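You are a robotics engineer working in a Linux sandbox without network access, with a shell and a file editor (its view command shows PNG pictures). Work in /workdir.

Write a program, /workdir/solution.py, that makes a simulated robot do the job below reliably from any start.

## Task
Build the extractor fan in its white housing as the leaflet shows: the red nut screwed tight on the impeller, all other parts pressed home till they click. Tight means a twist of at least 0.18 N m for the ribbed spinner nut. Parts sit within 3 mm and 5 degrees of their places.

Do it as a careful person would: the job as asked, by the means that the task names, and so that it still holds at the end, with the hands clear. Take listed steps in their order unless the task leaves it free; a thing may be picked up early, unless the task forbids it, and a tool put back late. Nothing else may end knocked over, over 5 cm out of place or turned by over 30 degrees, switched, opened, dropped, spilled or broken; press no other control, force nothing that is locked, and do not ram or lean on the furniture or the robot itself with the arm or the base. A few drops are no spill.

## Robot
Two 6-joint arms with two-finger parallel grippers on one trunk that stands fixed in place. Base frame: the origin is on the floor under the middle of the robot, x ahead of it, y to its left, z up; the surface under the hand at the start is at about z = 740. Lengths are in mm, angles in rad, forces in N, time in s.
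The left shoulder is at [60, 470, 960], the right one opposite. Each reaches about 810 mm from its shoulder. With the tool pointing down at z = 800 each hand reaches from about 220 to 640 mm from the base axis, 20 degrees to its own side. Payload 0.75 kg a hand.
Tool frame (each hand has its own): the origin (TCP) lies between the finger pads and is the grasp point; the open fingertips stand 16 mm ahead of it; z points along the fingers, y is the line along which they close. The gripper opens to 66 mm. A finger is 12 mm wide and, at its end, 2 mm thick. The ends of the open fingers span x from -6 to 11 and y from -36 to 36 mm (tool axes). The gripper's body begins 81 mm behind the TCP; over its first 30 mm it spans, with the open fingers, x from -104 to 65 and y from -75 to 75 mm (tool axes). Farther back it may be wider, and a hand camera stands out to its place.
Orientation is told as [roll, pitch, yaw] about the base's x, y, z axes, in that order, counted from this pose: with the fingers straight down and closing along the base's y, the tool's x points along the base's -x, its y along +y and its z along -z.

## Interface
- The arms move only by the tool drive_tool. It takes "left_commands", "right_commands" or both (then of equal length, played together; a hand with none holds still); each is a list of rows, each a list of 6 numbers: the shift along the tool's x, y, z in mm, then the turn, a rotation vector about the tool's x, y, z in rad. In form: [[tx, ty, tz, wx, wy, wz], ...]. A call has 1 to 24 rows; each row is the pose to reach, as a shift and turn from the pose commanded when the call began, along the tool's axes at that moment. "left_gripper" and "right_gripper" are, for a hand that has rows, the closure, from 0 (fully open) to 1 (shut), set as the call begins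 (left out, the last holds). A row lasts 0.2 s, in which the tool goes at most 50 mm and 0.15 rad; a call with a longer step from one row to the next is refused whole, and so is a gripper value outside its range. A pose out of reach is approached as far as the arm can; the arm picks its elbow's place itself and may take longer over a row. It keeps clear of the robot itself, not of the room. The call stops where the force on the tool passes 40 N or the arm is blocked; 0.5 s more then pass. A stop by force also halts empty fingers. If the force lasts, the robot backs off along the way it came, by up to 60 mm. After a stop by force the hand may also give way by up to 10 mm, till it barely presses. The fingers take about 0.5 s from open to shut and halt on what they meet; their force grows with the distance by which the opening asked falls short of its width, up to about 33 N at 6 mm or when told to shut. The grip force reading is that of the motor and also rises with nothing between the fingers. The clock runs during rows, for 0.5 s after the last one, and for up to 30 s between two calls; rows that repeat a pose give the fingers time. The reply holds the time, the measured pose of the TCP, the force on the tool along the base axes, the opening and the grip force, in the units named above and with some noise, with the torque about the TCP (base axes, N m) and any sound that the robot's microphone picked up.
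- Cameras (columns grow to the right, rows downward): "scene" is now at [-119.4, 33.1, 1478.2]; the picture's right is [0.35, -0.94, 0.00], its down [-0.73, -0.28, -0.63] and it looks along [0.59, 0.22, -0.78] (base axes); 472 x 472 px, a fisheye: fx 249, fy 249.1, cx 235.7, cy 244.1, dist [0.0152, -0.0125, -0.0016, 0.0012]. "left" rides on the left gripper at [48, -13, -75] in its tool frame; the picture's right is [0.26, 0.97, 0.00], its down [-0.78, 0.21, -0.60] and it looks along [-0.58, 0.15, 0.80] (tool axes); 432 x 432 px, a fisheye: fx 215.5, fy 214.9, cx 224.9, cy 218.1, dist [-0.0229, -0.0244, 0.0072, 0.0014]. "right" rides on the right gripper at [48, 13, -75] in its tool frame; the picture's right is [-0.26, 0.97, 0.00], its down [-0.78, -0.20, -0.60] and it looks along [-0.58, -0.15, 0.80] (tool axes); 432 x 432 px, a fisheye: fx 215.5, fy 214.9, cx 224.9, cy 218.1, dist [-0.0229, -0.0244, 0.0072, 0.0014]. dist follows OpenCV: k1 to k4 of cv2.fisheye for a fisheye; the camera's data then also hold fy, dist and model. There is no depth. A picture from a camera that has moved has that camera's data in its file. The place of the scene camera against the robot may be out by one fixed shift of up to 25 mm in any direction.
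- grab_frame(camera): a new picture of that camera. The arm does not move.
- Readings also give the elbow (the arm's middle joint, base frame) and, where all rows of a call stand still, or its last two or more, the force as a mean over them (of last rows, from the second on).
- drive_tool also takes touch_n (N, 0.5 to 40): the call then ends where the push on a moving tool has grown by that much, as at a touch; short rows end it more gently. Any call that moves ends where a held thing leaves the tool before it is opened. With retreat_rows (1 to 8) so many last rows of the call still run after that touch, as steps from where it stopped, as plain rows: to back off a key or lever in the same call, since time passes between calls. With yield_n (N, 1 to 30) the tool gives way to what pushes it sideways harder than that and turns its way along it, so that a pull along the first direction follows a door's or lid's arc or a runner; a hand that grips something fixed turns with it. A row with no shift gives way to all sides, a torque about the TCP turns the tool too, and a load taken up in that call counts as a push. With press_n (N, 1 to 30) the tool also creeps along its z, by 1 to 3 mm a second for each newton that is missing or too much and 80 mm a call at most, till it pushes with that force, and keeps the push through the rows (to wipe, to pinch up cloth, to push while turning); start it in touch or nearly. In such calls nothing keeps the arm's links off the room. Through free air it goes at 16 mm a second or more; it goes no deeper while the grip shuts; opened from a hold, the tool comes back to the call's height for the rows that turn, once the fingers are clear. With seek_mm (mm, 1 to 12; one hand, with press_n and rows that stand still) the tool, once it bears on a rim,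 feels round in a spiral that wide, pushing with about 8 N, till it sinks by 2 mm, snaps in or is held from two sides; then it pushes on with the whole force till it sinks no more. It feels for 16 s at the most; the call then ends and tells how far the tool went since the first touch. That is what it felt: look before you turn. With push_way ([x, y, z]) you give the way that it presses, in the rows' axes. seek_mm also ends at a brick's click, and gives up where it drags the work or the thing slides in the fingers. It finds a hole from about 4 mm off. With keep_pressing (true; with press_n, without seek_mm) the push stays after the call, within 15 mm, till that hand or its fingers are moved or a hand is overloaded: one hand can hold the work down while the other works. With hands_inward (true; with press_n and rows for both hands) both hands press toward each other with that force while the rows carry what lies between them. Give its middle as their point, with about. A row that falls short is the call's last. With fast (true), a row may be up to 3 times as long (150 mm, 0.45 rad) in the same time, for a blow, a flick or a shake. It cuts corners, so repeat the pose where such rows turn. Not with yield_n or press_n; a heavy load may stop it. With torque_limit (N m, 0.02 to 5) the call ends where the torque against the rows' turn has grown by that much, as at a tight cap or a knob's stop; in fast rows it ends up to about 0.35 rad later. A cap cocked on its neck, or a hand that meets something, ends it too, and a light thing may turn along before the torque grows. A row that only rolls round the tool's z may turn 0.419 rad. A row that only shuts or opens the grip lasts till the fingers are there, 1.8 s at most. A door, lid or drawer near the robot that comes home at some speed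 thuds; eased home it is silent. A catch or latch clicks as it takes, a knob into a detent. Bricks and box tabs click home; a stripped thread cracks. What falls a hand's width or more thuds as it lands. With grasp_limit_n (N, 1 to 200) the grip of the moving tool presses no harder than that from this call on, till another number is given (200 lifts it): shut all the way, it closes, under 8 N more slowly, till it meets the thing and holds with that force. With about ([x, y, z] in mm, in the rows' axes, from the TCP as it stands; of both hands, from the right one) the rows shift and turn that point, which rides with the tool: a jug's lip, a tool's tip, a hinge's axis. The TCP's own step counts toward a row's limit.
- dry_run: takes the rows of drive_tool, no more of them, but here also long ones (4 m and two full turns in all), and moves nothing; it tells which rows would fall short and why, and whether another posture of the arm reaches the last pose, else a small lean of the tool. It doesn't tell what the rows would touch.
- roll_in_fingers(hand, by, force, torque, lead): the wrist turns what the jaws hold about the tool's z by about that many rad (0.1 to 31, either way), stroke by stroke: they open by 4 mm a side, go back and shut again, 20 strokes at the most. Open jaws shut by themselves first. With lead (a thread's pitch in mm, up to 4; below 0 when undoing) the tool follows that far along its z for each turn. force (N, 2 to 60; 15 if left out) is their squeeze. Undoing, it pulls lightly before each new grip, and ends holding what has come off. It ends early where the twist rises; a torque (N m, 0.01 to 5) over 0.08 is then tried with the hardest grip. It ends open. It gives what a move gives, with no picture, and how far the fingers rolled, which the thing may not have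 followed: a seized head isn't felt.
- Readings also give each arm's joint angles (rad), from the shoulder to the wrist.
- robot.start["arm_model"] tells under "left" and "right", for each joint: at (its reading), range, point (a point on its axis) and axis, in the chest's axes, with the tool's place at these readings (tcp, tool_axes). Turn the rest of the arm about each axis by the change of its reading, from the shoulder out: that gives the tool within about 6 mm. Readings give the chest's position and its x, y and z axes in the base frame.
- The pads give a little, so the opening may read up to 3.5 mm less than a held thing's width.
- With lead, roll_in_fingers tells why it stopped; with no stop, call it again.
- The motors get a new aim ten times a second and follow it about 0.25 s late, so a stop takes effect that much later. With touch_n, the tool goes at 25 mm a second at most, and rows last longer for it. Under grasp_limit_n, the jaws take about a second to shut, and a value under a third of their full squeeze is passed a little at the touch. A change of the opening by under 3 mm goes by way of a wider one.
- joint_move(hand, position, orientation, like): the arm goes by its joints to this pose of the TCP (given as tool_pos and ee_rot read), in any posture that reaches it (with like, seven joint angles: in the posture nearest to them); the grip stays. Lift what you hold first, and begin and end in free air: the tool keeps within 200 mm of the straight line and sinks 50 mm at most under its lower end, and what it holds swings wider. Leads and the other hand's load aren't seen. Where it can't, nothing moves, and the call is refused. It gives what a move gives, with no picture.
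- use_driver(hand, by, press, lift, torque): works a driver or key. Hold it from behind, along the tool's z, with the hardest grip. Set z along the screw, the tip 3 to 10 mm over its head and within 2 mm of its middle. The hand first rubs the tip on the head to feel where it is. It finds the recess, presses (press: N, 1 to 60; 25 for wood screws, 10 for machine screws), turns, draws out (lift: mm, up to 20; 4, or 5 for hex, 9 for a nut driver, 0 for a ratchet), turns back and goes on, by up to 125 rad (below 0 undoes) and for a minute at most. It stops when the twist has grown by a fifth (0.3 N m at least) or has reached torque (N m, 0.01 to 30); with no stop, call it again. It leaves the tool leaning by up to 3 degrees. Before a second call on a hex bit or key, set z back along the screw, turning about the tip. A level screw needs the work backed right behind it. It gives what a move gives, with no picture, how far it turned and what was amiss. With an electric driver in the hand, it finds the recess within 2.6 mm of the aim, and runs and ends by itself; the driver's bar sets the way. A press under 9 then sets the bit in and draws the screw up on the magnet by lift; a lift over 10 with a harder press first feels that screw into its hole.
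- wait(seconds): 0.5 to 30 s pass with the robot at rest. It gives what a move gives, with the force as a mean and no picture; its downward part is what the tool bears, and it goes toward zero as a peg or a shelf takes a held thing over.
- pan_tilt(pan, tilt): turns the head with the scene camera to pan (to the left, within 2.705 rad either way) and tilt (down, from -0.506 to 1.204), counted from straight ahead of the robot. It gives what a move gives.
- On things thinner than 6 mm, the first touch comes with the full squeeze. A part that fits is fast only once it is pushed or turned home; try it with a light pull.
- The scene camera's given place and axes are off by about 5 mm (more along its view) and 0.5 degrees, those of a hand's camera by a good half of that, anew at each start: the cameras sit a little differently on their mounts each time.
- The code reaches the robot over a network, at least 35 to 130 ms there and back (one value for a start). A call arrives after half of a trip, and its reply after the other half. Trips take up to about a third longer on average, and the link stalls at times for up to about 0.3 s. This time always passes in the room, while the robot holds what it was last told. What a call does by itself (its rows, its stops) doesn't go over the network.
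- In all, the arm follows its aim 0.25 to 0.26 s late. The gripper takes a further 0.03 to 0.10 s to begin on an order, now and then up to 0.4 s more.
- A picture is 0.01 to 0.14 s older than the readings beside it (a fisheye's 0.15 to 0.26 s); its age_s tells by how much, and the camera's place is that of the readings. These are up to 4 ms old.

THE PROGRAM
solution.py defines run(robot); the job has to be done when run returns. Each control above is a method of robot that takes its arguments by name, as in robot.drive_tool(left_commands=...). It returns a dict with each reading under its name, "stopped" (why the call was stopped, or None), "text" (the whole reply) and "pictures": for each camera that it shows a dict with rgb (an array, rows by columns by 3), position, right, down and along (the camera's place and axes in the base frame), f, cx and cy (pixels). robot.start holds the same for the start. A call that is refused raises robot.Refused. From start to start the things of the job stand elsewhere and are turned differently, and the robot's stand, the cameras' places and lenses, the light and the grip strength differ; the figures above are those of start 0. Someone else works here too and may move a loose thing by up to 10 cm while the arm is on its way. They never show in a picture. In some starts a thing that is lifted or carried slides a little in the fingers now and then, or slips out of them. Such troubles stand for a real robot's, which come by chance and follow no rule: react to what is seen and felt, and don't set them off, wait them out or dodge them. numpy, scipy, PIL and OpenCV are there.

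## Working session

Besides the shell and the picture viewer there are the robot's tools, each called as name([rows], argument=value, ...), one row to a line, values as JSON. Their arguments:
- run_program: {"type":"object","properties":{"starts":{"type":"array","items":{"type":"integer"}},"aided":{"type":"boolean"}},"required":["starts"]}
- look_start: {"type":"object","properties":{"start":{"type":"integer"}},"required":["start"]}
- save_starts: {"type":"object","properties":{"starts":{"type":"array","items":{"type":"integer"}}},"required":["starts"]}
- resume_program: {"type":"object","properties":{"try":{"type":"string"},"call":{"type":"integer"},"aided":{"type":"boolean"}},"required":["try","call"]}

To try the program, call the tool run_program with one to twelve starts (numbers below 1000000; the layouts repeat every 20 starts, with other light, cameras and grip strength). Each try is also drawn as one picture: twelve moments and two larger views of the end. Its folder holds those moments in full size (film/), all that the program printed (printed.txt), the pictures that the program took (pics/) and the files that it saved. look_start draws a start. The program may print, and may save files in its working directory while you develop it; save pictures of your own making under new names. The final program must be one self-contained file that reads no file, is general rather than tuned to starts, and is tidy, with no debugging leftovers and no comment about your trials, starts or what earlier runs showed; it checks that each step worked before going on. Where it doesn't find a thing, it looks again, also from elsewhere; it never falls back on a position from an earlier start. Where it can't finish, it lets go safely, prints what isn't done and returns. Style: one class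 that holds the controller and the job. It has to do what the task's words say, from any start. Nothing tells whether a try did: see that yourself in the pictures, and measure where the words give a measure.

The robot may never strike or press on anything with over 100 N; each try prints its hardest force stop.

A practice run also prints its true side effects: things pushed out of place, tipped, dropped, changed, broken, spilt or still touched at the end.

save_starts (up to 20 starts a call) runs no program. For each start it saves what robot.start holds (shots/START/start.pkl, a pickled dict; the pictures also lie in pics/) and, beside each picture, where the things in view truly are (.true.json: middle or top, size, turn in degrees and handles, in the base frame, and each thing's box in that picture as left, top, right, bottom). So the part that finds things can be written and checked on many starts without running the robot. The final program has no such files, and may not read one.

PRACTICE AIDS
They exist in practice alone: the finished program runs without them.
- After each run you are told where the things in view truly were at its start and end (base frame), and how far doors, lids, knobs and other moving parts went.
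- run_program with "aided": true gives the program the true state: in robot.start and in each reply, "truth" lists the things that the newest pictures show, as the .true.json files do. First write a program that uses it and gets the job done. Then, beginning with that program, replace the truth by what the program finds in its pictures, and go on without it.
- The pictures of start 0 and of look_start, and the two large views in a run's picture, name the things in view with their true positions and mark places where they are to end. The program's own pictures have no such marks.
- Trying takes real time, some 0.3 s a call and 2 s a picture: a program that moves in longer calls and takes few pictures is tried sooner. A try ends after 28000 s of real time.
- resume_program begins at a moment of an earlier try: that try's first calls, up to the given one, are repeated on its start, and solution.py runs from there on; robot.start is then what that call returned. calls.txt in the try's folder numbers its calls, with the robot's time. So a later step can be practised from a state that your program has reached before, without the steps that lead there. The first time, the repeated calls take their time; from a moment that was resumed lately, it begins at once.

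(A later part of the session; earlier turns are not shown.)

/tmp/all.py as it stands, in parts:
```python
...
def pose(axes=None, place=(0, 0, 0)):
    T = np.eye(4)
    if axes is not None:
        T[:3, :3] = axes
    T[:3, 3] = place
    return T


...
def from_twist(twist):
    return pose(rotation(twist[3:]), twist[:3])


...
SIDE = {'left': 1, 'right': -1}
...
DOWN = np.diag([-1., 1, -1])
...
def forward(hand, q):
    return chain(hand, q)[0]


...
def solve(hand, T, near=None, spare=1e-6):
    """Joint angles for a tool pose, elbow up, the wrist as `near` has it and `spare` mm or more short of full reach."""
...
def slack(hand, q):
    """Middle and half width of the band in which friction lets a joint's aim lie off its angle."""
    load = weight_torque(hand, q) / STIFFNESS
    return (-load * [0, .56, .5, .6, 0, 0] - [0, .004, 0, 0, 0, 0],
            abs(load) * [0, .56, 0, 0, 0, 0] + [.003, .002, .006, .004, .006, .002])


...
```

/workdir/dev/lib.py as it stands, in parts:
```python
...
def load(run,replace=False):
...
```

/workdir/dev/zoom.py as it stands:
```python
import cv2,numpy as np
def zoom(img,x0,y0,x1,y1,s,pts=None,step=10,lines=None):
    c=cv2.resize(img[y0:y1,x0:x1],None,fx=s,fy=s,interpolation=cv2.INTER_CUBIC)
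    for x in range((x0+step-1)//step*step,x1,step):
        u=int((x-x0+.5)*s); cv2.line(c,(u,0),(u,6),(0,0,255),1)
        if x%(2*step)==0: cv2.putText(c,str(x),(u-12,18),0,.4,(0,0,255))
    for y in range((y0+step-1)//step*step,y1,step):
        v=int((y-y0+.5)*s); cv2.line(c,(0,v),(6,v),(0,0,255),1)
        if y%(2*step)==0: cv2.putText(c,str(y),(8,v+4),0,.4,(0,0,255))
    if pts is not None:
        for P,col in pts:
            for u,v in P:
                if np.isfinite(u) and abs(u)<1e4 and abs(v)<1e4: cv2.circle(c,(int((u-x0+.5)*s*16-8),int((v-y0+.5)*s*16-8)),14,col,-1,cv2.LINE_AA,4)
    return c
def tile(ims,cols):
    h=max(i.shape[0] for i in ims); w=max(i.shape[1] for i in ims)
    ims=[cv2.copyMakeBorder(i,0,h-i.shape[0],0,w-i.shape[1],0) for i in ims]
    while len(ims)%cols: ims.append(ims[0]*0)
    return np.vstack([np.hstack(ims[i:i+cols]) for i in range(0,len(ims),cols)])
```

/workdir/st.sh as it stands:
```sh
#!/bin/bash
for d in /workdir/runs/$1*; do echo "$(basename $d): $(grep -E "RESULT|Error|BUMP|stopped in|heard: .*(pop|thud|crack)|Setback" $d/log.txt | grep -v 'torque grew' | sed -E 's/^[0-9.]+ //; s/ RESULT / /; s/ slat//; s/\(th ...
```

```bash
cd /workdir && ./st.sh 050; cat dev/lib.py | head -60; grep -n "" runs/050_start28/log.txt | grep -v -E "housing (left|right)|picture|calibrated| go |align|watch|settled|lower|sweep" | awk -F' c' '{print}' | sed -n '/RESULT first/,$p' | cut -c1-200 | head -120
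```

```text
050_start28: c124 motor 1;c174 impeller 1; c230 !! heard: pop;c441 nut 1;c514 capacitor 2;c554 timer 3;c625 switch 4;c652 Setback the cover was not seen in the fingers;c705 cover 5;c767 first 6;c919 Setback the second did not go into its slots;c1046 second 7;c1079 Setback the third was not seen in the fingers;c1090 Setback the third was not seen in the fingers;c1103 Setback the third was not seen in the fingers;c1116 Setback the third was not seen in the fingers;c1129 Setback the third was not seen in the fingers;
050_start31: c130 motor 1;c145 Setback the impeller slipped out of the fingers;c232 impeller 1;c476 nut 1;c541 capacitor 2;c607 timer 3;c657 switch 4;c701 cover 5; c744 !! heard: pop;c775 first 6; c793 !! stopped in row 1 (left hand): the held thing left the tool; c842 !! heard: pop;c878 second 7; c880 !! BUMP right [1. 0.2 3.9];c935 third 8; c956 !! BUMP left [-0.8 1.1 -5.4];c989 fourth 9;c1041 fifth 10;
050_start32: c131 motor 1;c177 impeller 1; c472 !! heard: pop;c515 nut 1;c587 capacitor 2;c637 timer 3;c678 switch 4;c714 cover 5;c779 first 6;c844 second 7; c865 !! BUMP left [-0.6 1.2 -6. ];c912 third 8; c933 !! BUMP left [-0.2 0.7 -4.2];c963 fourth 9;c1014 fifth 10;
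050_start35: c132 motor 1;c182 impeller 1; c445 !! heard: pop;c476 nut 1;c548 capacitor 2;c591 timer 3;c637 switch 4;c677 cover 5; c724 !! heard: pop;c777 first 6; c779 !! BUMP right [1. 0.2 4.1];c827 second 7;c891 third 8;c943 fourth 9;c991 fifth 10;
050_start36: c120 motor 1;c172 impeller 1;c442 nut 1;c509 capacitor 2;c554 timer 3;c611 switch 4;c637 Setback the cover was not seen in the fingers;c666 cover 5;c738 first 6; c740 !! BUMP right [1. 0.6 4. ];c838 second 7; c863 !! BUMP left [-0.2 0.7 -5.1]; c890 !! heard: pop;c911 third 8; c955 !! heard: pop;c988 fourth 9; c1093 !! heard: pop, pop; c1141 !! heard: pop;c1146 Setback the fifth is not in its slots;c1154 Setback the fifth is not in its slots;c1183 Setback the fifth caught on the rim of a slot;c1190 Setback the fifth is not in its slots;c1196 Setback the fifth is not in its slots;
050_start38: c122 motor 1; c171 !! heard: pop;c178 impeller 1;c436 nut 1;c514 capacitor 2;c554 timer 3;c594 switch 4;c631 cover 5;c705 first 6;c762 second 7;c829 third 8;c974 Setback the fourth did not go into its slots;c1023 fourth 9;c1095 fifth 10;
import sys,glob,pickle,os
sys.path.insert(0,'/workdir/dev')
open('/tmp/all.py','w').write(''.join(open(f).read() for f in sorted(glob.glob('/workdir/src/[a-y]_*.py'))));exec(compile(open('/tmp/all.py').read(),'/tmp/all.py','exec'))
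from zoom import tile
np.set_printoptions(precision=2,suppress=True,linewidth=200,legacy='1.25')
def load(run,replace=False):
    d=pickle.load(open(sorted(glob.glob(f'/workdir/runs/{run}*'))[0]+'/dump.pkl','rb'))
    P=[Record(**p) for p in d['pics']]
    for p in P: p.rgb=p.rgb.astype(np.float32)
    b=FanBuilder.__new__(FanBuilder); b.__dict__.update(d['state']); d['b']=b
    if replace:
        for p in P:
            if hasattr(p,'hand'): p.tool=forward(p.hand,b.true_angles(p.hand,p.q)); p.pose=p.tool@b.arms[p.hand].mount
    return P,d
def view(p,centre,half,size=400,up=(0,0,1),marks=(),gain=1.):
    """pinhole crop looking at centre, half-size in mm, upright"""
    eye=p.pose[:3,3]; z=unit(np.asarray(centre,float)-eye); x=unit(np.cross(z,up)); y=np.cross(z,x); dist=norm(np.asarray(centre)-eye)
    u=(np.arange(size)+.5-size/2)/(size/2)*half
    X=np.asarray(centre)+u[None,:,None]*x+u[:,None,None]*y
    uv=project(p,X).astype(np.float32)
    im=cv2.remap(p.rgb,uv[...,0],uv[...,1],cv2.INTER_CUBIC)
    im=np.clip(255*(np.clip(im,0,255)/255)**(1/gain),0,255).astype(np.uint8)[...,::-1].copy()
    for pts,col in marks:
        d=np.asarray(pts)-eye
        if not len(d): continue
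        d=d/(d@z)[:,None]*dist
        for a,b in zip(d@x,d@y):
            if abs(a)<half and abs(b)<half: cv2.circle(im,(int((a/half+1)*size/2*16-8),int((b/half+1)*size/2*16-8)),12,col,-1,cv2.LINE_AA,4)
    cv2.putText(im,'%s%d d%d'%(getattr(p,'hand','s')[0],getattr(p,'index',0),dist),(2,12),0,.45,(0,255,255))
    return im
def show(ims,cols,name='a'): cv2.imwrite(f'/workdir/v/{name}.png',tile(ims,cols))
def outline(p,model,T,col=(0,255,0),blockers=(),spacing=2.):
    return (apply(T,edge_points(p,model,T,blockers,spacing).points),col)
def crop_ray(p,centre,half,u,v,size=400):
    eye=p.pose[:3,3]; z=unit(np.asarray(centre,float)-eye); x=unit(np.cross(z,(0,0,1))); y=np.cross(z,x)
    return eye,unit(np.asarray(centre)+((u%size)/size*2-1)*half*x+((v%size)/size*2-1)*half*y-eye)
def tri(rs):
    A=sum(np.eye(3)-np.outer(d,d) for e,d in rs); b=sum((np.eye(3)-np.outer(d,d))@e for e,d in rs); X=np.linalg.solve(A,b)
    return X,np.array([norm(np.cross(X-e,d)) for e,d in rs])
def on_axis(ray,xy,r=0.):
    """height where the ray meets the near side of a vertical cylinder (r=0: the axis)"""
    e,d=ray; t=(np.asarray(xy)-e[:2])@d[:2]/(d[:2]@d[:2])-r/norm(d[:2]); return (e+t*d)[2]
def on_z(ray,z):
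    e,d=ray; return e+d*(z-e[2])/d[2]
def fit_dims(make,x0,pics,T,spread,free=None,reaches=(3,2,1.5,1.5),cam=.003,blockers=(),hold=2.):
    """fits model dimensions (dict) with the pose and small camera turns"""
    x=dict(x0); free=list(x) if free is None else free; pics=[Record(**vars(p)) for p in pics]; told=[p.pose.copy() for p in pics]; T0=T.copy()
    for reach in reaches:
        m=make(x); E=[match_edges(p,edge_points(p,m,T,blockers,2.),reach) for p in pics]
        rows=[];res=[];W=[]; n=len(free)+6+3*len(pics)
        for i,(p,e) in enumerate(zip(pics,E)):
            err=edge_error(p,e,T); J=np.zeros((len(err),n))
            for k,key in enumerate(free):
                e2=edge_points(p,make({**x,key:x[key]+.15}),T,blockers,.25); e1=edge_points(p,m,T,blockers,.25)
                from scipy.spatial import cKDTree
                f=lambda ee:(lambda j:((ee.pixels[j]-e.pixels)*e.normal).sum(1))(cKDTree(np.c_[ee.points,ee.normal*3,ee.colour*3]).query(np.c_[e.points,e.normal*3,e.colour*3])[1])
                J[:,k]=np.clip((f(e2)-f(e1))/.15,-4,4)
            for k in range(6): J[:,len(free)+k]=(err-edge_error(p,e,T@from_twist(np.eye(6)[k]*1e-4)))/1e-4
            for k in range(3):
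                q=Record(**vars(p)); q.pose=p.pose@from_twist(np.eye(6)[3+k]*1e-4); J[:,len(free)+6+3*i+k]=(err-edge_error(q,e,T))/1e-4
571:1115.1 c767 RESULT first slat 6
572:1116.2 c768 checkpoint first
574:   truth slat 618 0 846 y-90 t0
576:1122.3 c771 near stand 0.59 380 0.08 T[610.1 370.9 742.   -0.   -0.   -1.9]
578:1125.1 c774 near stand 0.47 313 0.39 T[610.2 370.9 742.1  -0.    0.   -2. ]
580:1127.8 c777 near stand 0.47 201 0.54 T[610.3 371.  742.2  -0.    0.   -1.9]
582:1132.9 c781 gripped second slat 3.80 T[585.9 429.8 778.2  90.9  88.2 -55.3]
588:   truth slat 601 -2 873 y-90 t1; slat 606 371 760 y-92 t0; slat 634 371 760 y-92 t0; slat 662 370 760 y-92 t0; slat stand 606 371 748 y-92 t0
593:1155.0 c795 measure second slat 0.73 126 [ 0.85 -1.97  0.23 -0.23  0.01 -0.11] T[21.4 -2.7 56.9  0.2  0.  -0.5] [91, 64, 75, 83, 30, 27, 29, 12, 26, 92, 95, 39, 80, 83, 19, 11, 6, 7]
607:   truth slat 600 -1 853 y-90 t4
610:1173.4 c812 measure second slat 0.73 110 [ 0.38 -0.24  5.72  3.65 -0.   -0.  ] T[19.4 -0.2 36.7  3.7 -0.  -0. ] [80, 73, 66, 28, 70, 66, 62, 59, 69, 73, 70, 30, 77, 73, 69, 35]
611:1173.4 c812 ends [11.56  3.88] 10.86
616:   truth slat 603 -2 878 y-90 t4
618:   truth slat 603 -2 879 y-90 t4
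622:1184.8 c823 measure second slat 0.67 118 [ 0.08  0.85 -2.78  4.    0.   -0.01] T[23.6 -2.5 62.7  3.4 -0.8  0. ] [78, 58, 75, 11, 9, 9, 32, 27, 34, 28, 20, 12, 16, 17, 8, 28, 20, 29]
639:   truth slat 599 0 853 y-90 t4
642:1213.8 c850 measure second slat 0.85 122 [ 0.36 -1.49  5.92 -3.97 -0.    0.01] T[19.4 -1.5 36.9 -4.  -0.   0. ] [33, 103, 100, 101, 43, 95, 103, 101, 40, 98, 93, 100, 37, 95, 100, 96]
643:1213.8 c850 ends [ 3.74 12.09] 4.48
648:   truth slat 604 -3 886 y-89 t4
653:1229.0 c864 measure second slat 0.64 98 [-0.25  0.82  3.56 -4.2   0.   -0.  ] T[24.  -2.4 70.3 -5.  -0.4  0.6] [45, 41, 43, 62, 37, 26, 15, 16, 18, 35, 32, 25, 37, 31, 31, 10, 13, 7]
667:   truth slat 602 -3 863 y-90 t1
670:1251.5 c884 measure second slat 0.44 62 [ 0.3  -3.71 15.88  1.09  0.    0.01] T[19.3 -3.7 46.9  1.1  0.   0. ] [20, 20, 1, 4, 22, 24, 14, 14, 6, 4, 9, 8, 6, 8, 10, 27]
671:1251.5 c884 ends [19.02 16.73] 16.87
676:   truth slat 607 -5 893 y-91 t2
678:   truth slat 607 -5 892 y-91 t2
682:1265.5 c897 measure second slat 0.51 78 [-0.13 -0.72  0.24 -2.26 -0.   -0.02] T[27.5 -4.4 76.1 -3.3 -1.3 -0.7] [40, 43, 43, 39, 29, 38, 19, 9, 13, 42, 32, 9, 30, 34, 16, 15, 13, 12]
695:   truth slat 600 -1 855 y-90 t4
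698:1288.4 c918 measure second slat 0.77 115 [ 0.05 -2.72  8.33 -4.89 -0.    0.01] T[19.  -2.7 39.3 -4.9 -0.   0. ] [7, 56, 73, 79, 18, 47, 80, 77, 44, 40, 77, 88, 38, 42, 77, 83]
699:1288.4 c918 ends [ 5.19 15.48] 3.38
705:   truth slat 607 -4 905 y-90 t6
710:1304.2 c932 measure second slat 0.61 93 [ 0.32 -1.16  6.96 -4.37  0.   -0.01] T[27.8 -4.6 90.1 -6.1 -2.4 -0.1] [56, 36, 28, 40, 48, 33, 14, 11, 12, 7, 6, 18, 18, 21, 10, 10, 17, 7]
722:   truth slat 606 -6 908 y-90 t2
725:1328.4 c954 measure second slat 0.49 87 [-0.02 -1.43  7.9  -0.46  0.01  0.  ] T[19.  -1.4 38.9 -0.5  0.   0. ] [2, 28, 39, 34, 17, 32, 35, 42, 23, 29, 38, 26, 18, 24, 22, 18]
726:1328.4 c954 ends [ 9.42 10.38] 61.94
731:   truth slat 600 -4 885 y-91 t1
733:   truth slat 600 -4 884 y-91 t1
737:1343.4 c967 measure second slat 0.72 118 [ 0.23 -1.47 -0.81 -0.91  0.01 -0.04] T[20.9 -4.6 68.5 -1.4  0.4 -0.6] [84, 63, 57, 86, 25, 38, 15, 17, 12, 91, 67, 43, 94, 88, 32, 19, 22, 7]
762:   truth slat 600 -1 886 y-90 t3
765:1382.4 c1002 measure second slat 0.41 74 [ 0.11 -1.01  8.31 -1.06  0.   -0.01] T[19.1 -1.  39.3 -1.1  0.  -0. ] [4, 9, 20, 30, 18, 9, 22, 25, 12, 17, 19, 17, 12, 16, 28, 23]
766:1382.4 c1002 ends [ 9.2  11.42] 38.53
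771:   truth slat 598 -1 875 y-91 t3
773:   truth slat 598 -1 876 y-91 t3
777:1396.8 c1015 measure second slat 0.67 110 [-0.32 -0.67  2.67 -3.36  0.02  0.02] T[18.9 -1.7 59.5 -3.7  0.6 -1. ] [35, 22, 18, 61, 70, 38, 4, 4, 36, 39, 39, 11, 65, 73, 27, 14, 9, 5]
788:   c1035 !! heard: snap
790:   truth slat 599 0 846 y-90 t0
793:1421.3 c1038 measure second slat 0.72 104 [-0.02 -0.37 -0.63 -0.73 -0.    0.01] T[19.  -0.4 30.4 -0.7 -0.   0. ] [75, 11, 12, 12, 68, 16, 22, 34, 10, 13, 30, 27, 12, 20, 38, 28]
794:1421.3 c1038 ends [0.6  2.14] 0.41
799:1428.1 c1045 measure second slat 0.62 160 [ 0.2  -0.55 -0.8  -0.58  0.02 -0.07] T[19.2 -0.5 30.2 -0.6  0.  -0.1] [98, 38, 26, 29, 92, 40, 36, 34, 17, 16, 20, 32, 10, 22, 42, 35]
800:1428.1 c1045 ends [0.59 1.81]
801:1430.3 c1046 checkpoint secondin
802:1430.3 c1046 RESULT second slat 7
803:1431.5 c1047 checkpoint second
806:1435.9 c1050 near stand 0.67 310 0.05 T[610.9 371.  741.9  -0.    0.   -2.1]
808:1438.8 c1053 near stand 0.40 293 0.04 T[610.9 371.6 742.1  -0.    0.   -2.3]
809:   truth slat 603 371 760 y-91 t3; slat 632 371 760 y-91 t0; slat 660 370 760 y-91 t0; slat stand 604 371 748 y-91 t0
811:1441.3 c1056 near stand 0.31 171 1.73 T[610.9 371.7 742.3  -0.    0.   -2.3]
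813:1452.5 c1066 gripped third slat 3.80 T[601.1 393.1 768.5  92.9  92.  -53.9]
819:   truth slat 581 1 880 y-89 t1; slat 617 371 760 y-91 t13; slat 642 371 760 y-91 t12; slat stand 587 372 748 y-91 t0
824:1473.3 c1079 measure third slat 0.29 75 [-2.25 -4.51 -7.79  7.6  -0.02  0.2 ] T[-1.5 -3.2 47.7  7.3  0.9  1.1] [18, 18, 11, 15, 10, 12, 5, 11, 2, 8, 5, 15, 4, 7, 5, 8, 22, 4]
825:1473.3 c1079 Setback the third slat was not seen in the fingers
830:   truth slat 578 0 880 y-90 t1
835:1485.1 c1090 measure third slat 0.32 92 [ 0.46  6.94 -9.94  2.21  0.01 -0.07] T[-1.9  6.6 44.1  1.6  0.8  0.3] [10, 6, 12, 7, 5, 9, 10, 12, 7, 26, 16, 29, 10, 3, 8, 8, 11, 8]
836:1485.1 c1090 Setback the third slat was not seen in the fingers
841:   truth slat 578 0 866 y-90 t4
843:   truth slat 578 0 866 y-90 t3
847:1499.9 c1103 measure third slat 0.34 81 [ 1.51 -1.47  0.54 -1.02  0.   -0.16] T[-1.3 -1.5 41.  -0.7  3.1 -0. ] [27, 16, 10, 26, 6, 1, 13, 5, 14, 22, 18, 20, 7, 5, 2, 22, 19, 12]
848:1499.9 c1103 Setback the third slat was not seen in the fingers
853:   truth slat 583 1 886 y-90 t1
858:1516.0 c1116 measure third slat 0.28 60 [ 0.87 -0.03 -1.26 -0.33  0.01 -0.09] T[ 3.6  0.8 58.9 -0.1  0.7  0.2] [16, 10, 12, 3, 8, 8, 10, 6, 1, 5, 7, 10, 3, 9, 10, 7, 5, 4]
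859:1516.0 c1116 Setback the third slat was not seen in the fingers
864:   truth slat 579 0 880 y-90 t1
869:1531.1 c1129 measure third slat 0.35 75 [ 0.64  0.95  3.35 -2.42  0.   -0.05] T[-0.1  1.2 57.9 -2.7  0.5  0.1] [26, 5, 12, 7, 5, 15, 9, 4, 14, 19, 8, 23, 5, 3, 4, 18, 10, 6]
870:1531.1 c1129 Setback the third slat was not seen in the fingers
873:   c1137 !! the left wrist leant on something, up to 5 N
874:   c1138 !! the left wrist leant on something, up to 5 N
875:   c1139 !! the left wrist leant on something, up to 5 N
876:   c1140 !! the left wrist leant on something, up to 5 N
877:   c1141 !! the left wrist leant on something, up to 5 N
878:   c1142 !! the left wrist leant on something, up to 5 N
879:   c1143 !! the left wrist leant on something, up to 5 N
880:   c1144 !! the left wrist leant on something, up to 5 N
882:   c1145 !! the left wrist leant on something, up to 5 N
```

View /workdir/start0/pics/000_scene.png

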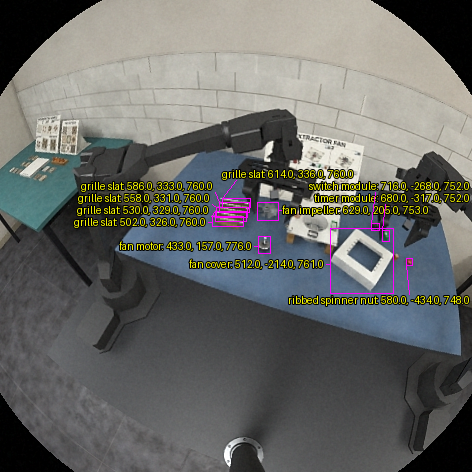

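```bash
cd /workdir && sed -n '574,670p' runs/050_start28/log.txt | grep -v -E "picture|calibrated|align|watch" | cut -c1-170
```

```text
   truth slat 618 0 846 y-90 t0
1122.3 c771 near stand 0.59 380 0.08 T[610.1 370.9 742.   -0.   -0.   -1.9]
1125.1 c774 near stand 0.47 313 0.39 T[610.2 370.9 742.1  -0.    0.   -2. ]
1127.8 c777 near stand 0.47 201 0.54 T[610.3 371.  742.2  -0.    0.   -1.9]
1130.2 c779 settled left 2 [-0.76  0.03  0.87  0.23 -0.49 -0.01]
1132.9 c781 gripped second slat 3.80 T[585.9 429.8 778.2  90.9  88.2 -55.3]
1135.6 c783 go right 37.64 0.00 T[ 400.  -330.   980.   -29.5  167.5    2.6]
1139.2 c784 go left 26.67 26.11 T[602.3  56.6 888.6  89.5  89.2 -53.8]
1146.4 c787 go right 30.55 0.00 T[537.8 -42.7 905.4 -52.4 126.5  21.7]
1151.5 c790 settled left 1 [ 0.26 -0.21  2.39 -0.72 -0.58  0.6 ]
   truth slat 601 -2 873 y-90 t1; slat 606 371 760 y-92 t0; slat 634 371 760 y-92 t0; slat 662 370 760 y-92 t0; slat stand 606 371 748 y-92 t0
1155.0 c795 measure second slat 0.73 126 [ 0.85 -1.97  0.23 -0.23  0.01 -0.11] T[21.4 -2.7 56.9  0.2  0.  -0.5] [91, 64, 75, 83, 30, 27, 29, 12, 26, 92, 95, 39, 80, 83, 1
1158.6 c797 settled left 0 [-0.03 -0.06  1.33 -0.32  0.32  0.23]
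1159.6 c798 lower 0.00 [-1.    0.26  9.48  0.12  0.55 -0.31] 3.80
1160.8 c799 lower 0 [ 0.44 -1.77  9.09 -0.19 -0.38  0.01] 3.80
1161.8 c800 lower 2.50 [ 0.23 -1.53  9.09 -0.08 -0.82 -0.31] 3.80
1161.8 c800 sweep 0.00 [ 1.86 -0.04  9.02]
1162.8 c801 sweep -3.00 [ 1.01 -0.84  9.  ]
1163.9 c802 sweep -6.00 [ 1.51 -0.65  8.23]
1164.9 c803 sweep -9.00 [ 0.74 -0.9   8.74]
1166.0 c804 sweep -12.00 [ 2.08 -1.89 15.89]
1168.1 c806 lower 2.50 [ 1.2  -0.45 11.21 -0.07 -0.37 -0.06] 3.80
1169.2 c807 lower 0.00 [ 1.67 -1.15 11.45 -0.51 -0.63  0.02] 3.80
1170.2 c808 lower 2.50 [ 1.18 -0.67 10.76  0.08 -0.13  0.12] 3.80
1171.2 c809 lower 4 [ 2.02 -0.91 10.85  0.02 -0.52  0.08] 3.80
   truth slat 600 -1 853 y-90 t4
1173.4 c812 measure second slat 0.73 110 [ 0.38 -0.24  5.72  3.65 -0.   -0.  ] T[19.4 -0.2 36.7  3.7 -0.  -0. ] [80, 73, 66, 28, 70, 66, 62, 59, 69, 73, 70, 30, 77, 73, 6
1173.4 c812 ends [11.56  3.88] 10.86
1175.9 c813 go left 20.98 15.00 T[601.4  58.1 889.8  89.7  89.3 -53.5]
1179.1 c816 go right 27.71 0.00 T[537.8 -42.7 905.4 -52.4 126.5  21.7]
1181.4 c818 settled left 0 [-1.44  1.97 -2.11  0.25  0.18  0.1 ]
   truth slat 603 -2 878 y-90 t4
   truth slat 603 -2 879 y-90 t4
1184.8 c823 measure second slat 0.67 118 [ 0.08  0.85 -2.78  4.    0.   -0.01] T[23.6 -2.5 62.7  3.4 -0.8  0. ] [78, 58, 75, 11, 9, 9, 32, 27, 34, 28, 20, 12, 16, 17, 8, 
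1197.1 c833 settled left 8 [-4.44  1.75 -5.11  0.33  0.47  0.41]
1198.1 c834 lower 0.00 [ 2.24 -0.04 23.87 -0.24 -0.72  0.1 ] 3.80
1199.2 c835 lower 2.50 [ 0.18  0.88 21.42  0.23  0.26 -0.02] 3.80
1200.2 c836 lower 0.00 [ 3.36  0.28 24.24 -0.42 -0.75  0.2 ] 3.80
1201.3 c837 lower 2.50 [-0.15  0.91 21.77  0.28  0.57 -0.01] 3.80
1202.3 c838 lower 0.00 [ 3.38  1.2  24.57 -0.39 -0.63  0.17] 3.80
1203.4 c839 lower 2.50 [ 0.23  2.17 23.2   0.08  0.39 -0.11] 3.80
1204.4 c840 lower 2.50 [ 3.96  1.06 23.64 -0.25 -0.76  0.38] 3.80
1204.4 c840 sweep 0.00 [ 5.59  1.91 23.67]
1205.4 c841 sweep -3.00 [ 0.37  1.65 18.84]
1206.5 c842 sweep -6.00 [ 2.4  -3.22 15.87]
1207.5 c843 sweep -9.00 [-3.48 -5.22 14.15]
1208.6 c844 lower 2.50 [ 0.46 -2.25  6.67  0.05  0.1   0.13] 3.80
1209.6 c845 lower 0.00 [ 0.52  0.42  8.39 -0.39 -0.16 -0.3 ] 3.80
1210.7 c846 lower 2.50 [ 1.53 -0.44  4.09  0.22 -0.27  0.22] 3.80
1211.7 c847 lower 0.00 [ 0.59  0.14  1.89 -0.44 -0.48 -0.05] 3.80
   truth slat 599 0 853 y-90 t4
1213.8 c850 measure second slat 0.85 122 [ 0.36 -1.49  5.92 -3.97 -0.    0.01] T[19.4 -1.5 36.9 -4.  -0.   0. ] [33, 103, 100, 101, 43, 95, 103, 101, 40, 98, 93, 100, 37,
1213.8 c850 ends [ 3.74 12.09] 4.48
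1216.4 c851 go left 20.94 15.00 T[601.4  59.1 888.9  86.9  86.4 -55.9]
1219.9 c854 go right 25.01 0.00 T[537.8 -42.7 905.4 -52.4 126.5  21.7]
1225.6 c859 settled left 3 [-1.48  1.64 -2.23  0.46 -0.31 -0.46]
   truth slat 604 -3 886 y-89 t4
1229.0 c864 measure second slat 0.64 98 [-0.25  0.82  3.56 -4.2   0.   -0.  ] T[24.  -2.4 70.3 -5.  -0.4  0.6] [45, 41, 43, 62, 37, 26, 15, 16, 18, 35, 32, 25, 37, 31, 31
1237.5 c870 settled left 4 [ 0.03  0.61  0.11 -0.06 -0.17 -0.02]
1238.5 c871 lower 0.00 [ 3.59  0.15 24.92 -0.6  -0.67  0.35] 3.80
1239.7 c872 lower 2.50 [ 0.58  1.57 22.67  0.06  0.2   0.02] 3.80
1240.8 c873 lower 0.00 [ 3.28 -0.25 25.85 -0.27 -0.71  0.31] 3.80
1241.9 c874 lower 2.50 [-0.03  0.23 24.66 -0.16 -0.15 -0.24] 3.80
1242.9 c875 lower 2.50 [ 1.55  0.91 24.51 -0.01 -0.23  0.09] 3.80
1242.9 c875 sweep 0.00 [ 3.19  1.74 24.52]
1244.0 c876 sweep -3.00 [ 1.45  0.87 21.7 ]
1245.0 c877 sweep -6.00 [-3.24 -3.16 16.8 ]
1246.2 c878 lower 2.50 [ 0.01  0.58 13.08  0.15 -0.24  0.16] 3.80
1247.3 c879 lower 0.00 [ 2.8  -1.17 13.06 -0.29 -0.4   0.27] 3.80
1248.3 c880 lower 2.50 [-0.21 -0.32 12.27  0.06 -0.08 -0.2 ] 3.80
1249.4 c881 lower 4 [ 0.42 -0.12 11.41 -0.21  0.02  0.09] 3.80
   truth slat 602 -3 863 y-90 t1
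1251.5 c884 measure second slat 0.44 62 [ 0.3  -3.71 15.88  1.09  0.    0.01] T[19.3 -3.7 46.9  1.1  0.   0. ] [20, 20, 1, 4, 22, 24, 14, 14, 6, 4, 9, 8, 6, 8, 10, 27]
```

```bash
cd /workdir && sed -n '803,826p' runs/050_start28/log.txt | cut -c1-190; cat dev/t41.py; grep -h "gripped.*slat" runs/050*/log.txt | cut -c1-120
```

```text
1431.5 c1047 checkpoint second
1431.5 c1047 go left 20.54 0.00 T[611.  393.8 858.9  93.9  90.8 -52. ]
1435.9 c1050 picture 118 left
1435.9 c1050 near stand 0.67 310 0.05 T[610.9 371.  741.9  -0.    0.   -2.1]
1438.8 c1053 picture 119 left
1438.8 c1053 near stand 0.40 293 0.04 T[610.9 371.6 742.1  -0.    0.   -2.3]
   truth slat 603 371 760 y-91 t3; slat 632 371 760 y-91 t0; slat 660 370 760 y-91 t0; slat stand 604 371 748 y-91 t0
1441.3 c1056 picture 120 left
1441.3 c1056 near stand 0.31 171 1.73 T[610.9 371.7 742.3  -0.    0.   -2.3]
1450.1 c1064 settled left 8 [ 7.39  0.65  6.84  0.12 -0.82 -0.17]
1452.5 c1066 gripped third slat 3.80 T[601.1 393.1 768.5  92.9  92.  -53.9]
1455.3 c1068 go right 33.19 0.00 T[ 400.  -330.   980.   -29.5  167.5    2.6]
1458.7 c1069 go left 28.47 26.56 T[583.2  21.5 889.2  92.3  92.  -51.2]
1465.8 c1072 watch right 170 45 45
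1465.8 c1072 go right 29.22 0.00 T[518.8 -42.6 905.4 -52.4 126.5  21.7]
1469.9 c1074 settled left 0 [-1.7  -1.52  0.14  0.18 -0.56 -0.85]
   truth slat 581 1 880 y-89 t1; slat 617 371 760 y-91 t13; slat 642 371 760 y-91 t12; slat stand 587 372 748 y-91 t0
1472.1 c1077 picture 121 left
1473.3 c1079 picture 122 right
1473.3 c1079 align left 0.66 154 [-0.66  0.38  0.7  -0.06  0.16 -0.09]
1473.3 c1079 align right 0.60 156 [-1.69 -0.19  0.29 -0.14  0.05  0.08]
1473.3 c1079 measure third slat 0.29 75 [-2.25 -4.51 -7.79  7.6  -0.02  0.2 ] T[-1.5 -3.2 47.7  7.3  0.9  1.1] [18, 18, 11, 15, 10, 12, 5, 11, 2, 8, 5, 15, 4, 7, 5, 8, 22, 4]
1473.3 c1079 Setback the third slat was not seen in the fingers
1473.3 c1079 go left 20.56 14.80 T[583.2  21.5 889.2  92.3  92.  -51.2]
from lib import *
P,d=load(sys.argv[1]); b=d['b']; ims=[]
for i in map(int,sys.argv[2].split(',')):
    p=P[i]; part,held=p.held['left']; T=p.tools['left']@held if part else b.housing@shift(-38,0,29)
    ims.append(view(p,T[:3,3]+[0,0,5],90,500,marks=[outline(p,MODELS['first slat'],T,spacing=6)] if len(sys.argv)>3 else ()))
show(ims,3)
1056.4 c720 gripped first slat 3.80 T[555.9 430.3 779.4  91.1  88.3 -55. ]
1132.9 c781 gripped second slat 3.80 T[585.9 429.8 778.2  90.9  88.2 -55.3]
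1452.5 c1066 gripped third slat 3.80 T[601.1 393.1 768.5  92.9  92.  -53.9]
1081.6 c716 gripped first slat 4.10 T[400.4 395.  778.2  92.5  87.7 -55.5]
1172.6 c791 gripped second slat 4.10 T[426.5 373.4 778.7  91.9  87.4 -55.4]
1190.1 c808 gripped second slat 4.10 T[426.1 374.3 777.5  92.1  87.4 -55. ]
1291.7 c891 gripped third slat 4.10 T[453.6 342.2 779.5  94.7  89.9 -51.9]
1360.8 c949 gripped fourth slat 4.10 T[481.1 336.9 780.4  98.2  94.7 -48.5]
1424.6 c1003 gripped fifth slat 4.10 T[508.8 334.4 781.9 102.4  99.2 -43.4]
1065.2 c727 gripped first slat 3.80 T[506.3 420.9 773.4 112.   75.9 -62. ]
1143.4 c794 gripped second slat 3.80 T[532.3 408.5 774.3 111.2  75.4 -61.6]
1226.8 c858 gripped third slat 3.80 T[541.  354.5 774.6 108.6  73.8 -65.4]
1313.3 c926 gripped fourth slat 3.80 T[565.3 342.6 775.  116.   78.6 -56.5]
1379.0 c979 gripped fifth slat 3.80 T[592.  330.  778.6 121.2  81.2 -50.6]
1028.8 c692 gripped first slat 4.00 T[425.2 366.9 779.6  73.6 104.2 -41.3]
1144.5 c794 gripped second slat 4.00 T[450.6 376.5 778.8  71.  101.1 -43.3]
1201.8 c840 gripped third slat 4.00 T[487.2 353.6 778.8  71.5 100.7 -42.9]
1282.4 c904 gripped fourth slat 4.00 T[519.  345.6 780.3  74.1 103.8 -41.5]
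1345.7 c957 gripped fifth slat 4.00 T[546.  351.4 781.9  80.9 112.3 -34.1]
949.5 c679 gripped first slat 3.60 T[422.  355.  776.4  72.6 104.6 -40.3]
1036.3 c751 gripped second slat 3.60 T[447.7 365.  776.5  72.8 104.3 -40.4]
1156.7 c856 gripped third slat 3.60 T[485.6 342.7 775.6  72.7 104.3 -39.9]
1239.3 c924 gripped fourth slat 3.60 T[518.4 335.6 777.2  76.  109.1 -36.9]
1334.3 c1003 gripped fifth slat 3.60 T[546.  344.2 779.3  79.5 113.9 -33.7]
989.5 c645 gripped first slat 3.70 T[443.2 431.2 775.8 106.5  76.  -64.6]
1083.8 c722 gripped second slat 3.70 T[468.1 421.7 775.6 106.7  75.4 -64.2]
1154.4 c779 gripped third slat 3.70 T[482.5 379.3 777.3 109.4  78.  -60.8]
1239.5 c845 gripped fourth slat 3.70 T[505.4 354.5 778.4 114.1  81.3 -55.3]
1460.3 c1040 gripped fifth slat 3.70 T[531.  341.1 778.5 118.7  84.3 -50.1]
```

```bash
cd /workdir/dev && cat > t46.py <<'EOF'
from lib import *
P,d=load(sys.argv[1]); b=d['b']; R=d['replies']; a0,a1=int(sys.argv[2]),int(sys.argv[3]); h=sys.argv[4] if len(sys.argv)>4 else 'left'
print({k:np.degrees(a.trim) for k,a in b.arms.items()}); print(np.degrees(b.arms[h].offset))
def q_of(r):
    axes=Rotation.from_euler('xyz',r[h+'_ee_rot']).as_matrix()@DOWN
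    coarse=np.delete(r[h+'_joint angles'],2)*[-SIDE[h],1,1,-SIDE[h],1,-SIDE[h]]
    return solve(h,pose(axes,r[h+'_tool_pos']),coarse)
cmd=None; n0=int(sys.argv[5]) if len(sys.argv)>5 else 0
for i,(k,kw,r) in enumerate(R):
    if k=='joint_move' and kw['hand']==h: cmd=pose(Rotation.from_euler('xyz',kw['orientation']).as_matrix()@DOWN,kw['position'])
    if k=='drive_tool' and h+'_commands' in kw and cmd is not None: cmd=cmd@from_twist(np.array(kw[h+'_commands'][-1]))
    if a0<=i+1+n0<=a1 and h+'_tool_pos' in r and (k=='joint_move' or h+'_commands' in kw):
        q=q_of(r); qa=solve(h,cmd,q)
        print(i+1+n0,k[:5],len(kw.get(h+'_commands',[])),'q',np.degrees(q),'aim-q',np.degrees(qa-q),'pos',np.array(r[h+'_tool_pos']),'F',np.array(r[h+'_force']).round(0),r['stopped'] or '')
EOF
python3 t46.py 050_start28 824 850; python3 t46.py 050_start28 1047 1068; cat ../runs/050_start28/ck_second.pkl | python3 -c "
import sys,pickle,numpy as np
n,s=pickle.load(sys.stdin.buffer); print(np.degrees(s['arms']['left'].trim).round(2))"
```

```text
{'left': array([[-0.24,  0.25,  0.55,  0.69, -0.5 , -0.62],
       [ 0.06,  0.55,  0.65,  0.55,  0.41,  0.69]]), 'right': array([[ 0.07, -0.1 , -0.26, -0.04,  0.2 ,  0.11],
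       [-0.07, -0.03,  0.24, -0.21, -0.15,  0.  ]])}
[-0.5  -0.39 -0.18  0.94 -1.25 -5.16]
824 drive 3 q [-22.7   64.83  34.84 -65.77  65.93  94.18] aim-q [ 0.22 -4.5   3.06 -1.2  -1.04  1.89] pos [605.   61.8 895.8] F [21. -9. -4.] 
825 drive 2 q [-22.67  64.68  35.61 -65.98  65.54  94.51] aim-q [ 0.21 -4.3   2.41 -1.2  -0.82  1.87] pos [605.   62.4 893.3] F [ 8. -2. -5.] 
826 drive 2 q [-22.63  64.96  36.25 -66.59  65.66  95.64] aim-q [ 0.19 -0.87  0.98 -0.54  0.11  0.74] pos [603.1  62.7 887.8] F [-4.  1.  1.] 
827 drive 2 q [-22.63  65.21  34.69 -65.7   66.09  94.29] aim-q [ 0.06 -4.14  2.74 -0.85 -0.78  1.93] pos [604.9  62.6 892.2] F [-5.  2. -4.] 
828 drive 2 q [-22.62  65.09  34.   -65.62  66.2   94.09] aim-q [ 0.05 -3.85  2.93 -1.23 -1.03  1.95] pos [606.2  62.1 897.7] F [-1. -0. -3.] 
829 drive 2 q [-22.48  64.95  34.28 -66.2   66.11  94.77] aim-q [-0.08 -2.13  2.59 -0.7  -0.9   1.32] pos [607.   62.8 899.2] F [-9.  2.  1.] 
830 drive 2 q [-22.49  66.45  33.9  -65.92  66.3   94.39] aim-q [-0.18 -2.11  3.16 -0.85 -1.13  1.97] pos [605.5  63.5 883.5] F [-14.   6.   3.] 
831 drive 2 q [-22.66  66.58  31.95 -65.56  66.81  93.26] aim-q [-0.04 -4.89  4.5  -1.35 -0.94  2.84] pos [606.6  60.6 893.3] F [-6.  2. -3.] 
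832 drive 2 q [-22.55  66.36  32.58 -65.76  66.93  93.96] aim-q [ 0.2  -4.28  2.93 -0.95 -0.54  1.62] pos [605.9  61.9 892.4] F [13. -6. -4.] 
833 drive 2 q [-22.54  66.49  32.82 -65.86  66.67  94.06] aim-q [ 0.03 -4.7   3.28 -1.02 -1.01  1.89] pos [606.2  62.1 889.7] F [22. -9. -4.] 
834 drive 2 q [-22.68  64.37  37.05 -66.65  65.11  96.09] aim-q [-0.08 -4.09  1.62 -0.88 -0.67  1.04] pos [603.4  62.6 889.6] F [23. -8. -4.] 
835 drive 2 q [-22.66  64.53  36.83 -66.1   65.67  94.94] aim-q [ 0.21 -3.86  2.07 -0.47 -0.28  0.88] pos [601.9  63.4 887.7] F [18. -8. -4.] 
836 drive 2 q [-22.6   64.54  36.78 -66.82  65.13  96.1 ] aim-q [ 0.15 -4.02  1.95 -0.85 -0.81  1.33] pos [604.4  63.  889.8] F [ 0. -1. -3.] 
837 drive 2 q [-22.66  64.58  36.62 -65.98  65.86  94.48] aim-q [-0.1  -3.94  2.28 -0.57 -0.45  1.29] pos [601.7  63.4 888.1] F [16. -6. -4.] 
838 drive 2 q [-22.51  64.51  36.76 -66.76  65.31  95.97] aim-q [ 0.05 -4.02  1.96 -0.89 -0.98  1.42] pos [604.5  63.9 890.2] F [ 6. -3. -4.] 
839 drive 2 q [-22.5   64.44  36.76 -66.2   66.02  94.86] aim-q [-0.26 -3.83  2.12 -0.34 -0.59  0.89] pos [602.1  64.7 889.4] F [15. -7. -4.] 
840 drive 2 q [-22.56  64.39  37.06 -66.68  64.94  96.1 ] aim-q [-0.2  -3.67  1.86 -0.6  -0.56  1.14] pos [604.8  63.7 889.4] F [20. -8. -3.] 
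841 drive 2 q [-22.78  64.12  38.01 -66.27  65.2   95.35] aim-q [-0.19 -3.48  0.88 -0.29  0.21  0.44] pos [600.4  63.1 885.3] F [21. -8. -4.] 
842 drive 2 q [-23.1   65.39  36.44 -66.65  64.69  96.68] aim-q [-0.1  -1.01  0.78 -0.81 -0.49  0.98] pos [602.1  58.5 881.8] F [-18.   8.   3.] 
843 drive 2 q [-23.31  65.27  37.15 -67.12  65.2   95.8 ] aim-q [-0.13 -3.94  1.88 -0.48 -0.14  0.83] pos [597.3  56.6 880. ] F [22. -9. -5.] 
844 drive 2 q [-22.61  66.21  38.53 -70.61  64.52  99.94] aim-q [ 0.4  -1.08  2.12 -0.71 -0.74  1.61] pos [600.7  60.6 870.5] F [-3.  2.  4.] 
845 drive 2 q [-22.24  66.19  38.59 -71.08  65.16 100.75] aim-q [ 0.03 -3.96  1.75 -0.87 -0.56  1.52] pos [601.1  63.5 871.8] F [ 2. -2. -4.] 
846 drive 2 q [-22.48  66.17  38.98 -70.63  64.25 100.64] aim-q [-0.04 -3.76  1.61 -0.27 -0.66  0.8 ] pos [601.5  62.3 868.1] F [20. -7. -5.] 
847 drive 2 q [-22.32  66.36  39.59 -71.73  64.35 102.17] aim-q [ 0.11 -0.54  0.71 -0.33  0.17  0.34] pos [600.8  63.2 865.3] F [ 3. -2.  3.] 
848 drive 2 q [-22.33  66.62  38.43 -71.1   64.71 101.39] aim-q [ 0.06 -2.17  1.56 -0.96 -0.89  1.47] pos [601.8  62.7 867.9] F [-24.   9.   3.] 
{'left': array([[-0.24,  0.25,  0.55,  0.69, -0.5 , -0.62],
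       [ 0.06,  0.55,  0.65,  0.55,  0.41,  0.69]]), 'right': array([[ 0.07, -0.1 , -0.26, -0.04,  0.2 ,  0.11],
       [-0.07, -0.03,  0.24, -0.21, -0.15,  0.  ]])}
[-0.5  -0.39 -0.18  0.94 -1.25 -5.16]
1048 drive 12 q [ 10.34  56.19  56.94 -56.65  88.2  119.47] aim-q [-0.16 -2.49 -2.18 -1.    0.8   0.11] pos [602.4 399.4 856.2] F [17.  2. -5.] 
1051 drive 4 q [ 10.23  62.34  56.12 -57.07  85.41 123.69] aim-q [-0.55  0.4  -3.97 -0.8   0.83 -0.62] pos [601.  397.8 800.8] F [-15.  -2.   4.] 
1054 drive 2 q [ 10.15  65.32  54.86 -57.35  85.28 125.26] aim-q [-0.49  0.78 -4.54 -0.57  0.99 -0.96] pos [598.5 396.1 779.3] F [-14.  -2.   5.] 
1057 drive 2 q [ 10.14  65.92  54.73 -57.37  84.3  125.91] aim-q [-0.47  0.31 -3.36 -0.9   0.54 -0.25] pos [600.1 396.6 772.8] F [-10.  -0.   5.] 
1058 drive 2 q [ 10.05  65.89  54.75 -57.39  84.27 125.91] aim-q [-0.47  0.41 -3.49 -0.83  0.87 -0.39] pos [600.1 395.7 773. ] F [-6. -1.  5.] 
1059 drive 2 q [ 10.05  65.94  54.67 -57.4   84.28 125.95] aim-q [-0.18  0.48 -3.53 -0.9   1.   -0.56] pos [600.3 395.7 772.9] F [-11.  -2.   3.] 
1060 drive 2 q [ 10.14  66.19  54.42 -57.9   84.27 125.88] aim-q [-0.27  0.34 -3.44 -0.48  1.2  -0.64] pos [601.6 395.8 772.8] F [-13.  -3.   4.] 
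1061 drive 2 q [ 10.11  66.42  53.89 -57.41  84.66 125.54] aim-q [-0.53  0.19 -3.13 -0.3   1.02 -0.49] pos [601.1 396.3 772.2] F [-13.  -1.   5.] 
1062 drive 2 q [  9.96  66.65  53.12 -57.17  85.23 124.95] aim-q [-0.42  0.07 -2.77 -0.72  0.77 -0.2 ] pos [601.4 395.3 773.4] F [-16.  -2.   5.] 
1063 drive 2 q [ 10.33  66.66  53.09 -57.36  85.21 125.28] aim-q [-0.19 -1.67 -3.05 -0.87  0.98 -0.25] pos [602.3 398.5 773.8] F [ 0. -0. -3.] 
1064 drive 2 q [ 10.09  66.65  52.99 -57.39  85.45 125.32] aim-q [-0.54 -1.65 -3.2  -0.47  0.9  -0.75] pos [601.8 396.1 774.7] F [-7. -1. -1.] 
1065 drive 1 q [ 10.12  66.41  54.44 -57.73  84.93 125.74] aim-q [-0.25 -1.4  -1.93 -0.14  0.53 -0.4 ] pos [598.5 395.2 771.4] F [16.  2. -2.] 
1066 drive 4 q [ 10.13  66.47  54.35 -57.69  85.03 125.17] aim-q [-0.26 -1.47 -1.84 -0.19  0.43  0.17] pos [598.3 395.3 771.2] F [8. 0. 0.] 
1067 drive 5 q [ 10.19  61.7   58.66 -57.21  86.05 123.41] aim-q [-0.29 -2.66 -1.81 -0.51  0.89 -0.2 ] pos [590.2 395.1 798.1] F [13.  1. -7.] 
1068 drive 2 q [ 10.19  61.64  58.72 -57.21  86.05 123.42] aim-q [-0.29 -2.6  -1.88 -0.51  0.89 -0.21] pos [590.1 395.1 798.4] F [12.  2. -7.] 
[[-0.06 -0.55  0.69 -0.09 -0.61  0.6 ]
 [ 0.07  0.21  0.13 -0.05 -0.06 -0.04]]
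```

```bash
cd /workdir/dev && cat > t47.py <<'EOF'
from lib import *
P,d=load(sys.argv[1]); b=d['b']; R=d['replies']; h=sys.argv[2]; every=int(sys.argv[3]); a0,a1=(int(sys.argv[4]),int(sys.argv[5])) if len(sys.argv)>4 else (0,9999)
def q_of(r):
    axes=Rotation.from_euler('xyz',r[h+'_ee_rot']).as_matrix()@DOWN
    coarse=np.delete(r[h+'_joint angles'],2)*[-SIDE[h],1,1,-SIDE[h],1,-SIDE[h]]
    return solve(h,pose(axes,r[h+'_tool_pos']),coarse)
cmd=None; acc=[]
for i,(k,kw,r) in enumerate(R):
    if k=='joint_move' and kw['hand']==h:
        cmd=pose(Rotation.from_euler('xyz',kw['orientation']).as_matrix()@DOWN,kw['position'])
        if a0<=i+1<=a1: print(i+1,'reset')
    if k=='drive_tool' and h+'_commands' in kw and cmd is not None:
        c0=cmd; cmd=cmd@from_twist(np.array(kw[h+'_commands'][-1]))
        q=q_of(r); qa=solve(h,cmd,q); mid=q+slack(h,q)[0]
        rows=[solve(h,c0@from_twist(np.array(w)),q) for w in kw[h+'_commands']]
        acc.append(np.r_[(cmd-forward(h,mid))[:3,3],np.degrees(qa-mid),np.degrees(min(x[2] for x in rows)),np.degrees(min(abs(x[4]) for x in rows)),np.degrees(q[1])])
        if len(acc)==every:
            A=np.array(acc); acc=[]
            if a0<=i+1<=a1: print(i+1,A[:,:9].mean(0).round(1),A[:,9:11].min(0).round(0),A[:,11].max().round(0),r['stopped'] or '')
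EOF
python3 t47.py 050_start28 left 12
```

```text
1 reset
74 [-0.2 -0.2 -1.4 -0.   0.2 -0.1  0.   0.  -0.1] [30. 33.] 59.0 
101 [-1.5  0.4 -2.7  0.   0.2  0.   0.2  0.1 -0.1] [44. 19.] 52.0 
119 [-0.2 -1.3  3.4 -0.1 -0.2 -0.1  0.  -0.1  0. ] [47. 31.] 58.0 
139 [-0.3 -0.1  0.7 -0.  -0.1  0.1 -0.3 -0.2  0.2] [49. 18.] 58.0 
157 [ 0.   1.1 -8.2  0.1  0.5  0.4 -0.  -0.6 -0.1] [46. 25.] 56.0 
169 [ -2.7   0.5 -17.2  -0.1   1.4   0.2  -0.1  -0.4  -0. ] [47. 32.] 59.0 
479 [-2.2  1.8 -4.5 -0.1  0.1  0.6 -0.4 -0.3  0.4] [47. 18.] 59.0 
499 [-1.9  2.2 -5.1 -0.1  0.2  0.6 -0.7 -0.4  0.9] [68. 18.] 45.0 
511 [ -4.6   3.1 -11.1  -0.1   0.3   1.2   0.8  -0.5  -0.8] [71. 22.] 46.0 
657 [-1.8  1.4 -2.  -0.  -0.4  0.9  0.1 -0.5  0.3] [44. 22.] 55.0 
724 [-1.9  1.3  0.6  0.2 -0.4  0.7  0.  -0.1  0.4] [32. 64.] 65.0 
742 [ 0.   1.   0.8  0.1 -0.5  0.7 -0.1 -0.3  0.3] [33. 62.] 66.0 
769 [-1.   3.  -8.4  0.2  0.1  0.9  0.2 -0.1  0.4] [30. 61.] 68.0 
790 [-1.9  0.8  0.8  0.1 -0.9  1.5 -0.1 -0.4  0.8] [33. 66.] 66.0 
806 [-2.4 -0.1  6.8 -0.1 -1.7  2.  -0.2 -0.4  0.7] [32. 65.] 66.0 
826 [-0.7  2.   5.4  0.1 -1.4  1.7 -0.2 -0.4  0.8] [34. 64.] 66.0 
838 [-2.2  1.5  7.3  0.  -2.3  3.2 -0.6 -0.8  1.6] [36. 64.] 67.0 
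852 [-2.3  1.   4.2 -0.  -1.5  2.2 -0.3 -0.4  1.1] [35. 64.] 67.0 
870 [-1.   1.9  3.1  0.1 -1.2  1.8 -0.1 -0.4  0.8] [31. 65.] 67.0 
882 [-0.6  1.9  3.   0.1 -1.3  1.9 -0.2 -0.5  1. ] [32. 64.] 67.0 
902 [-2.3  1.8  4.9  0.  -2.3  3.6 -0.4 -1.   1.5] [28. 65.] 68.0 
914 [-1.8  0.5  9.4 -0.1 -2.3  2.8 -0.3 -0.9  1.2] [30. 65.] 67.0 
934 [-2.3  0.2  1.3 -0.1 -1.7  3.  -0.3 -1.   1.2] [23. 64.] 70.0 
946 [-1.6  0.1  0.7 -0.1 -1.6  2.9 -0.1 -1.   1. ] [18. 70.] 70.0 
962 [-1.6  2.2  0.   0.1 -2.1  4.  -0.4 -1.2  1.8] [21. 68.] 70.0 
978 [-0.5  1.   1.1  0.  -1.7  3.  -0.2 -1.1  1.3] [17. 70.] 72.0 
990 [-0.6  1.4  8.1  0.  -3.1  4.8 -0.4 -1.7  1.9] [23. 70.] 71.0 
1004 [-1.   0.7  7.  -0.  -2.   2.8 -0.2 -1.   1.1] [23. 69.] 67.0 
1022 [-0.7  0.3  1.5 -0.1 -1.3  2.3 -0.1 -0.9  1. ] [14. 68.] 72.0 
1034 [ -5.   -4.1 -12.3  -0.7   1.2  -0.5   0.9   0.2   0.2] [14. 70.] 72.0 
1060 [ 3.  -2.4  1.2 -0.3  0.9 -2.   0.   0.6 -0.2] [23. 68.] 69.0 
1075 [ 3.9 -2.8  9.1 -0.3 -0.1 -1.6 -0.2  0.5 -0.1] [30. 63.] 67.0 
1099 [-0.7 -1.9 10.5 -0.2 -0.6 -0.7  0.3  0.3  0.3] [31. 63.] 67.0 
1123 [-1.9 -3.  14.2 -0.3 -1.4  0.3  0.1 -0.2  0.8] [24. 63.] 68.0 
1140 [-1.3  1.4 -2.5 -0.4  0.3  0.7  1.5 -0.4 -1. ] [22. 64.] 64.0 
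```

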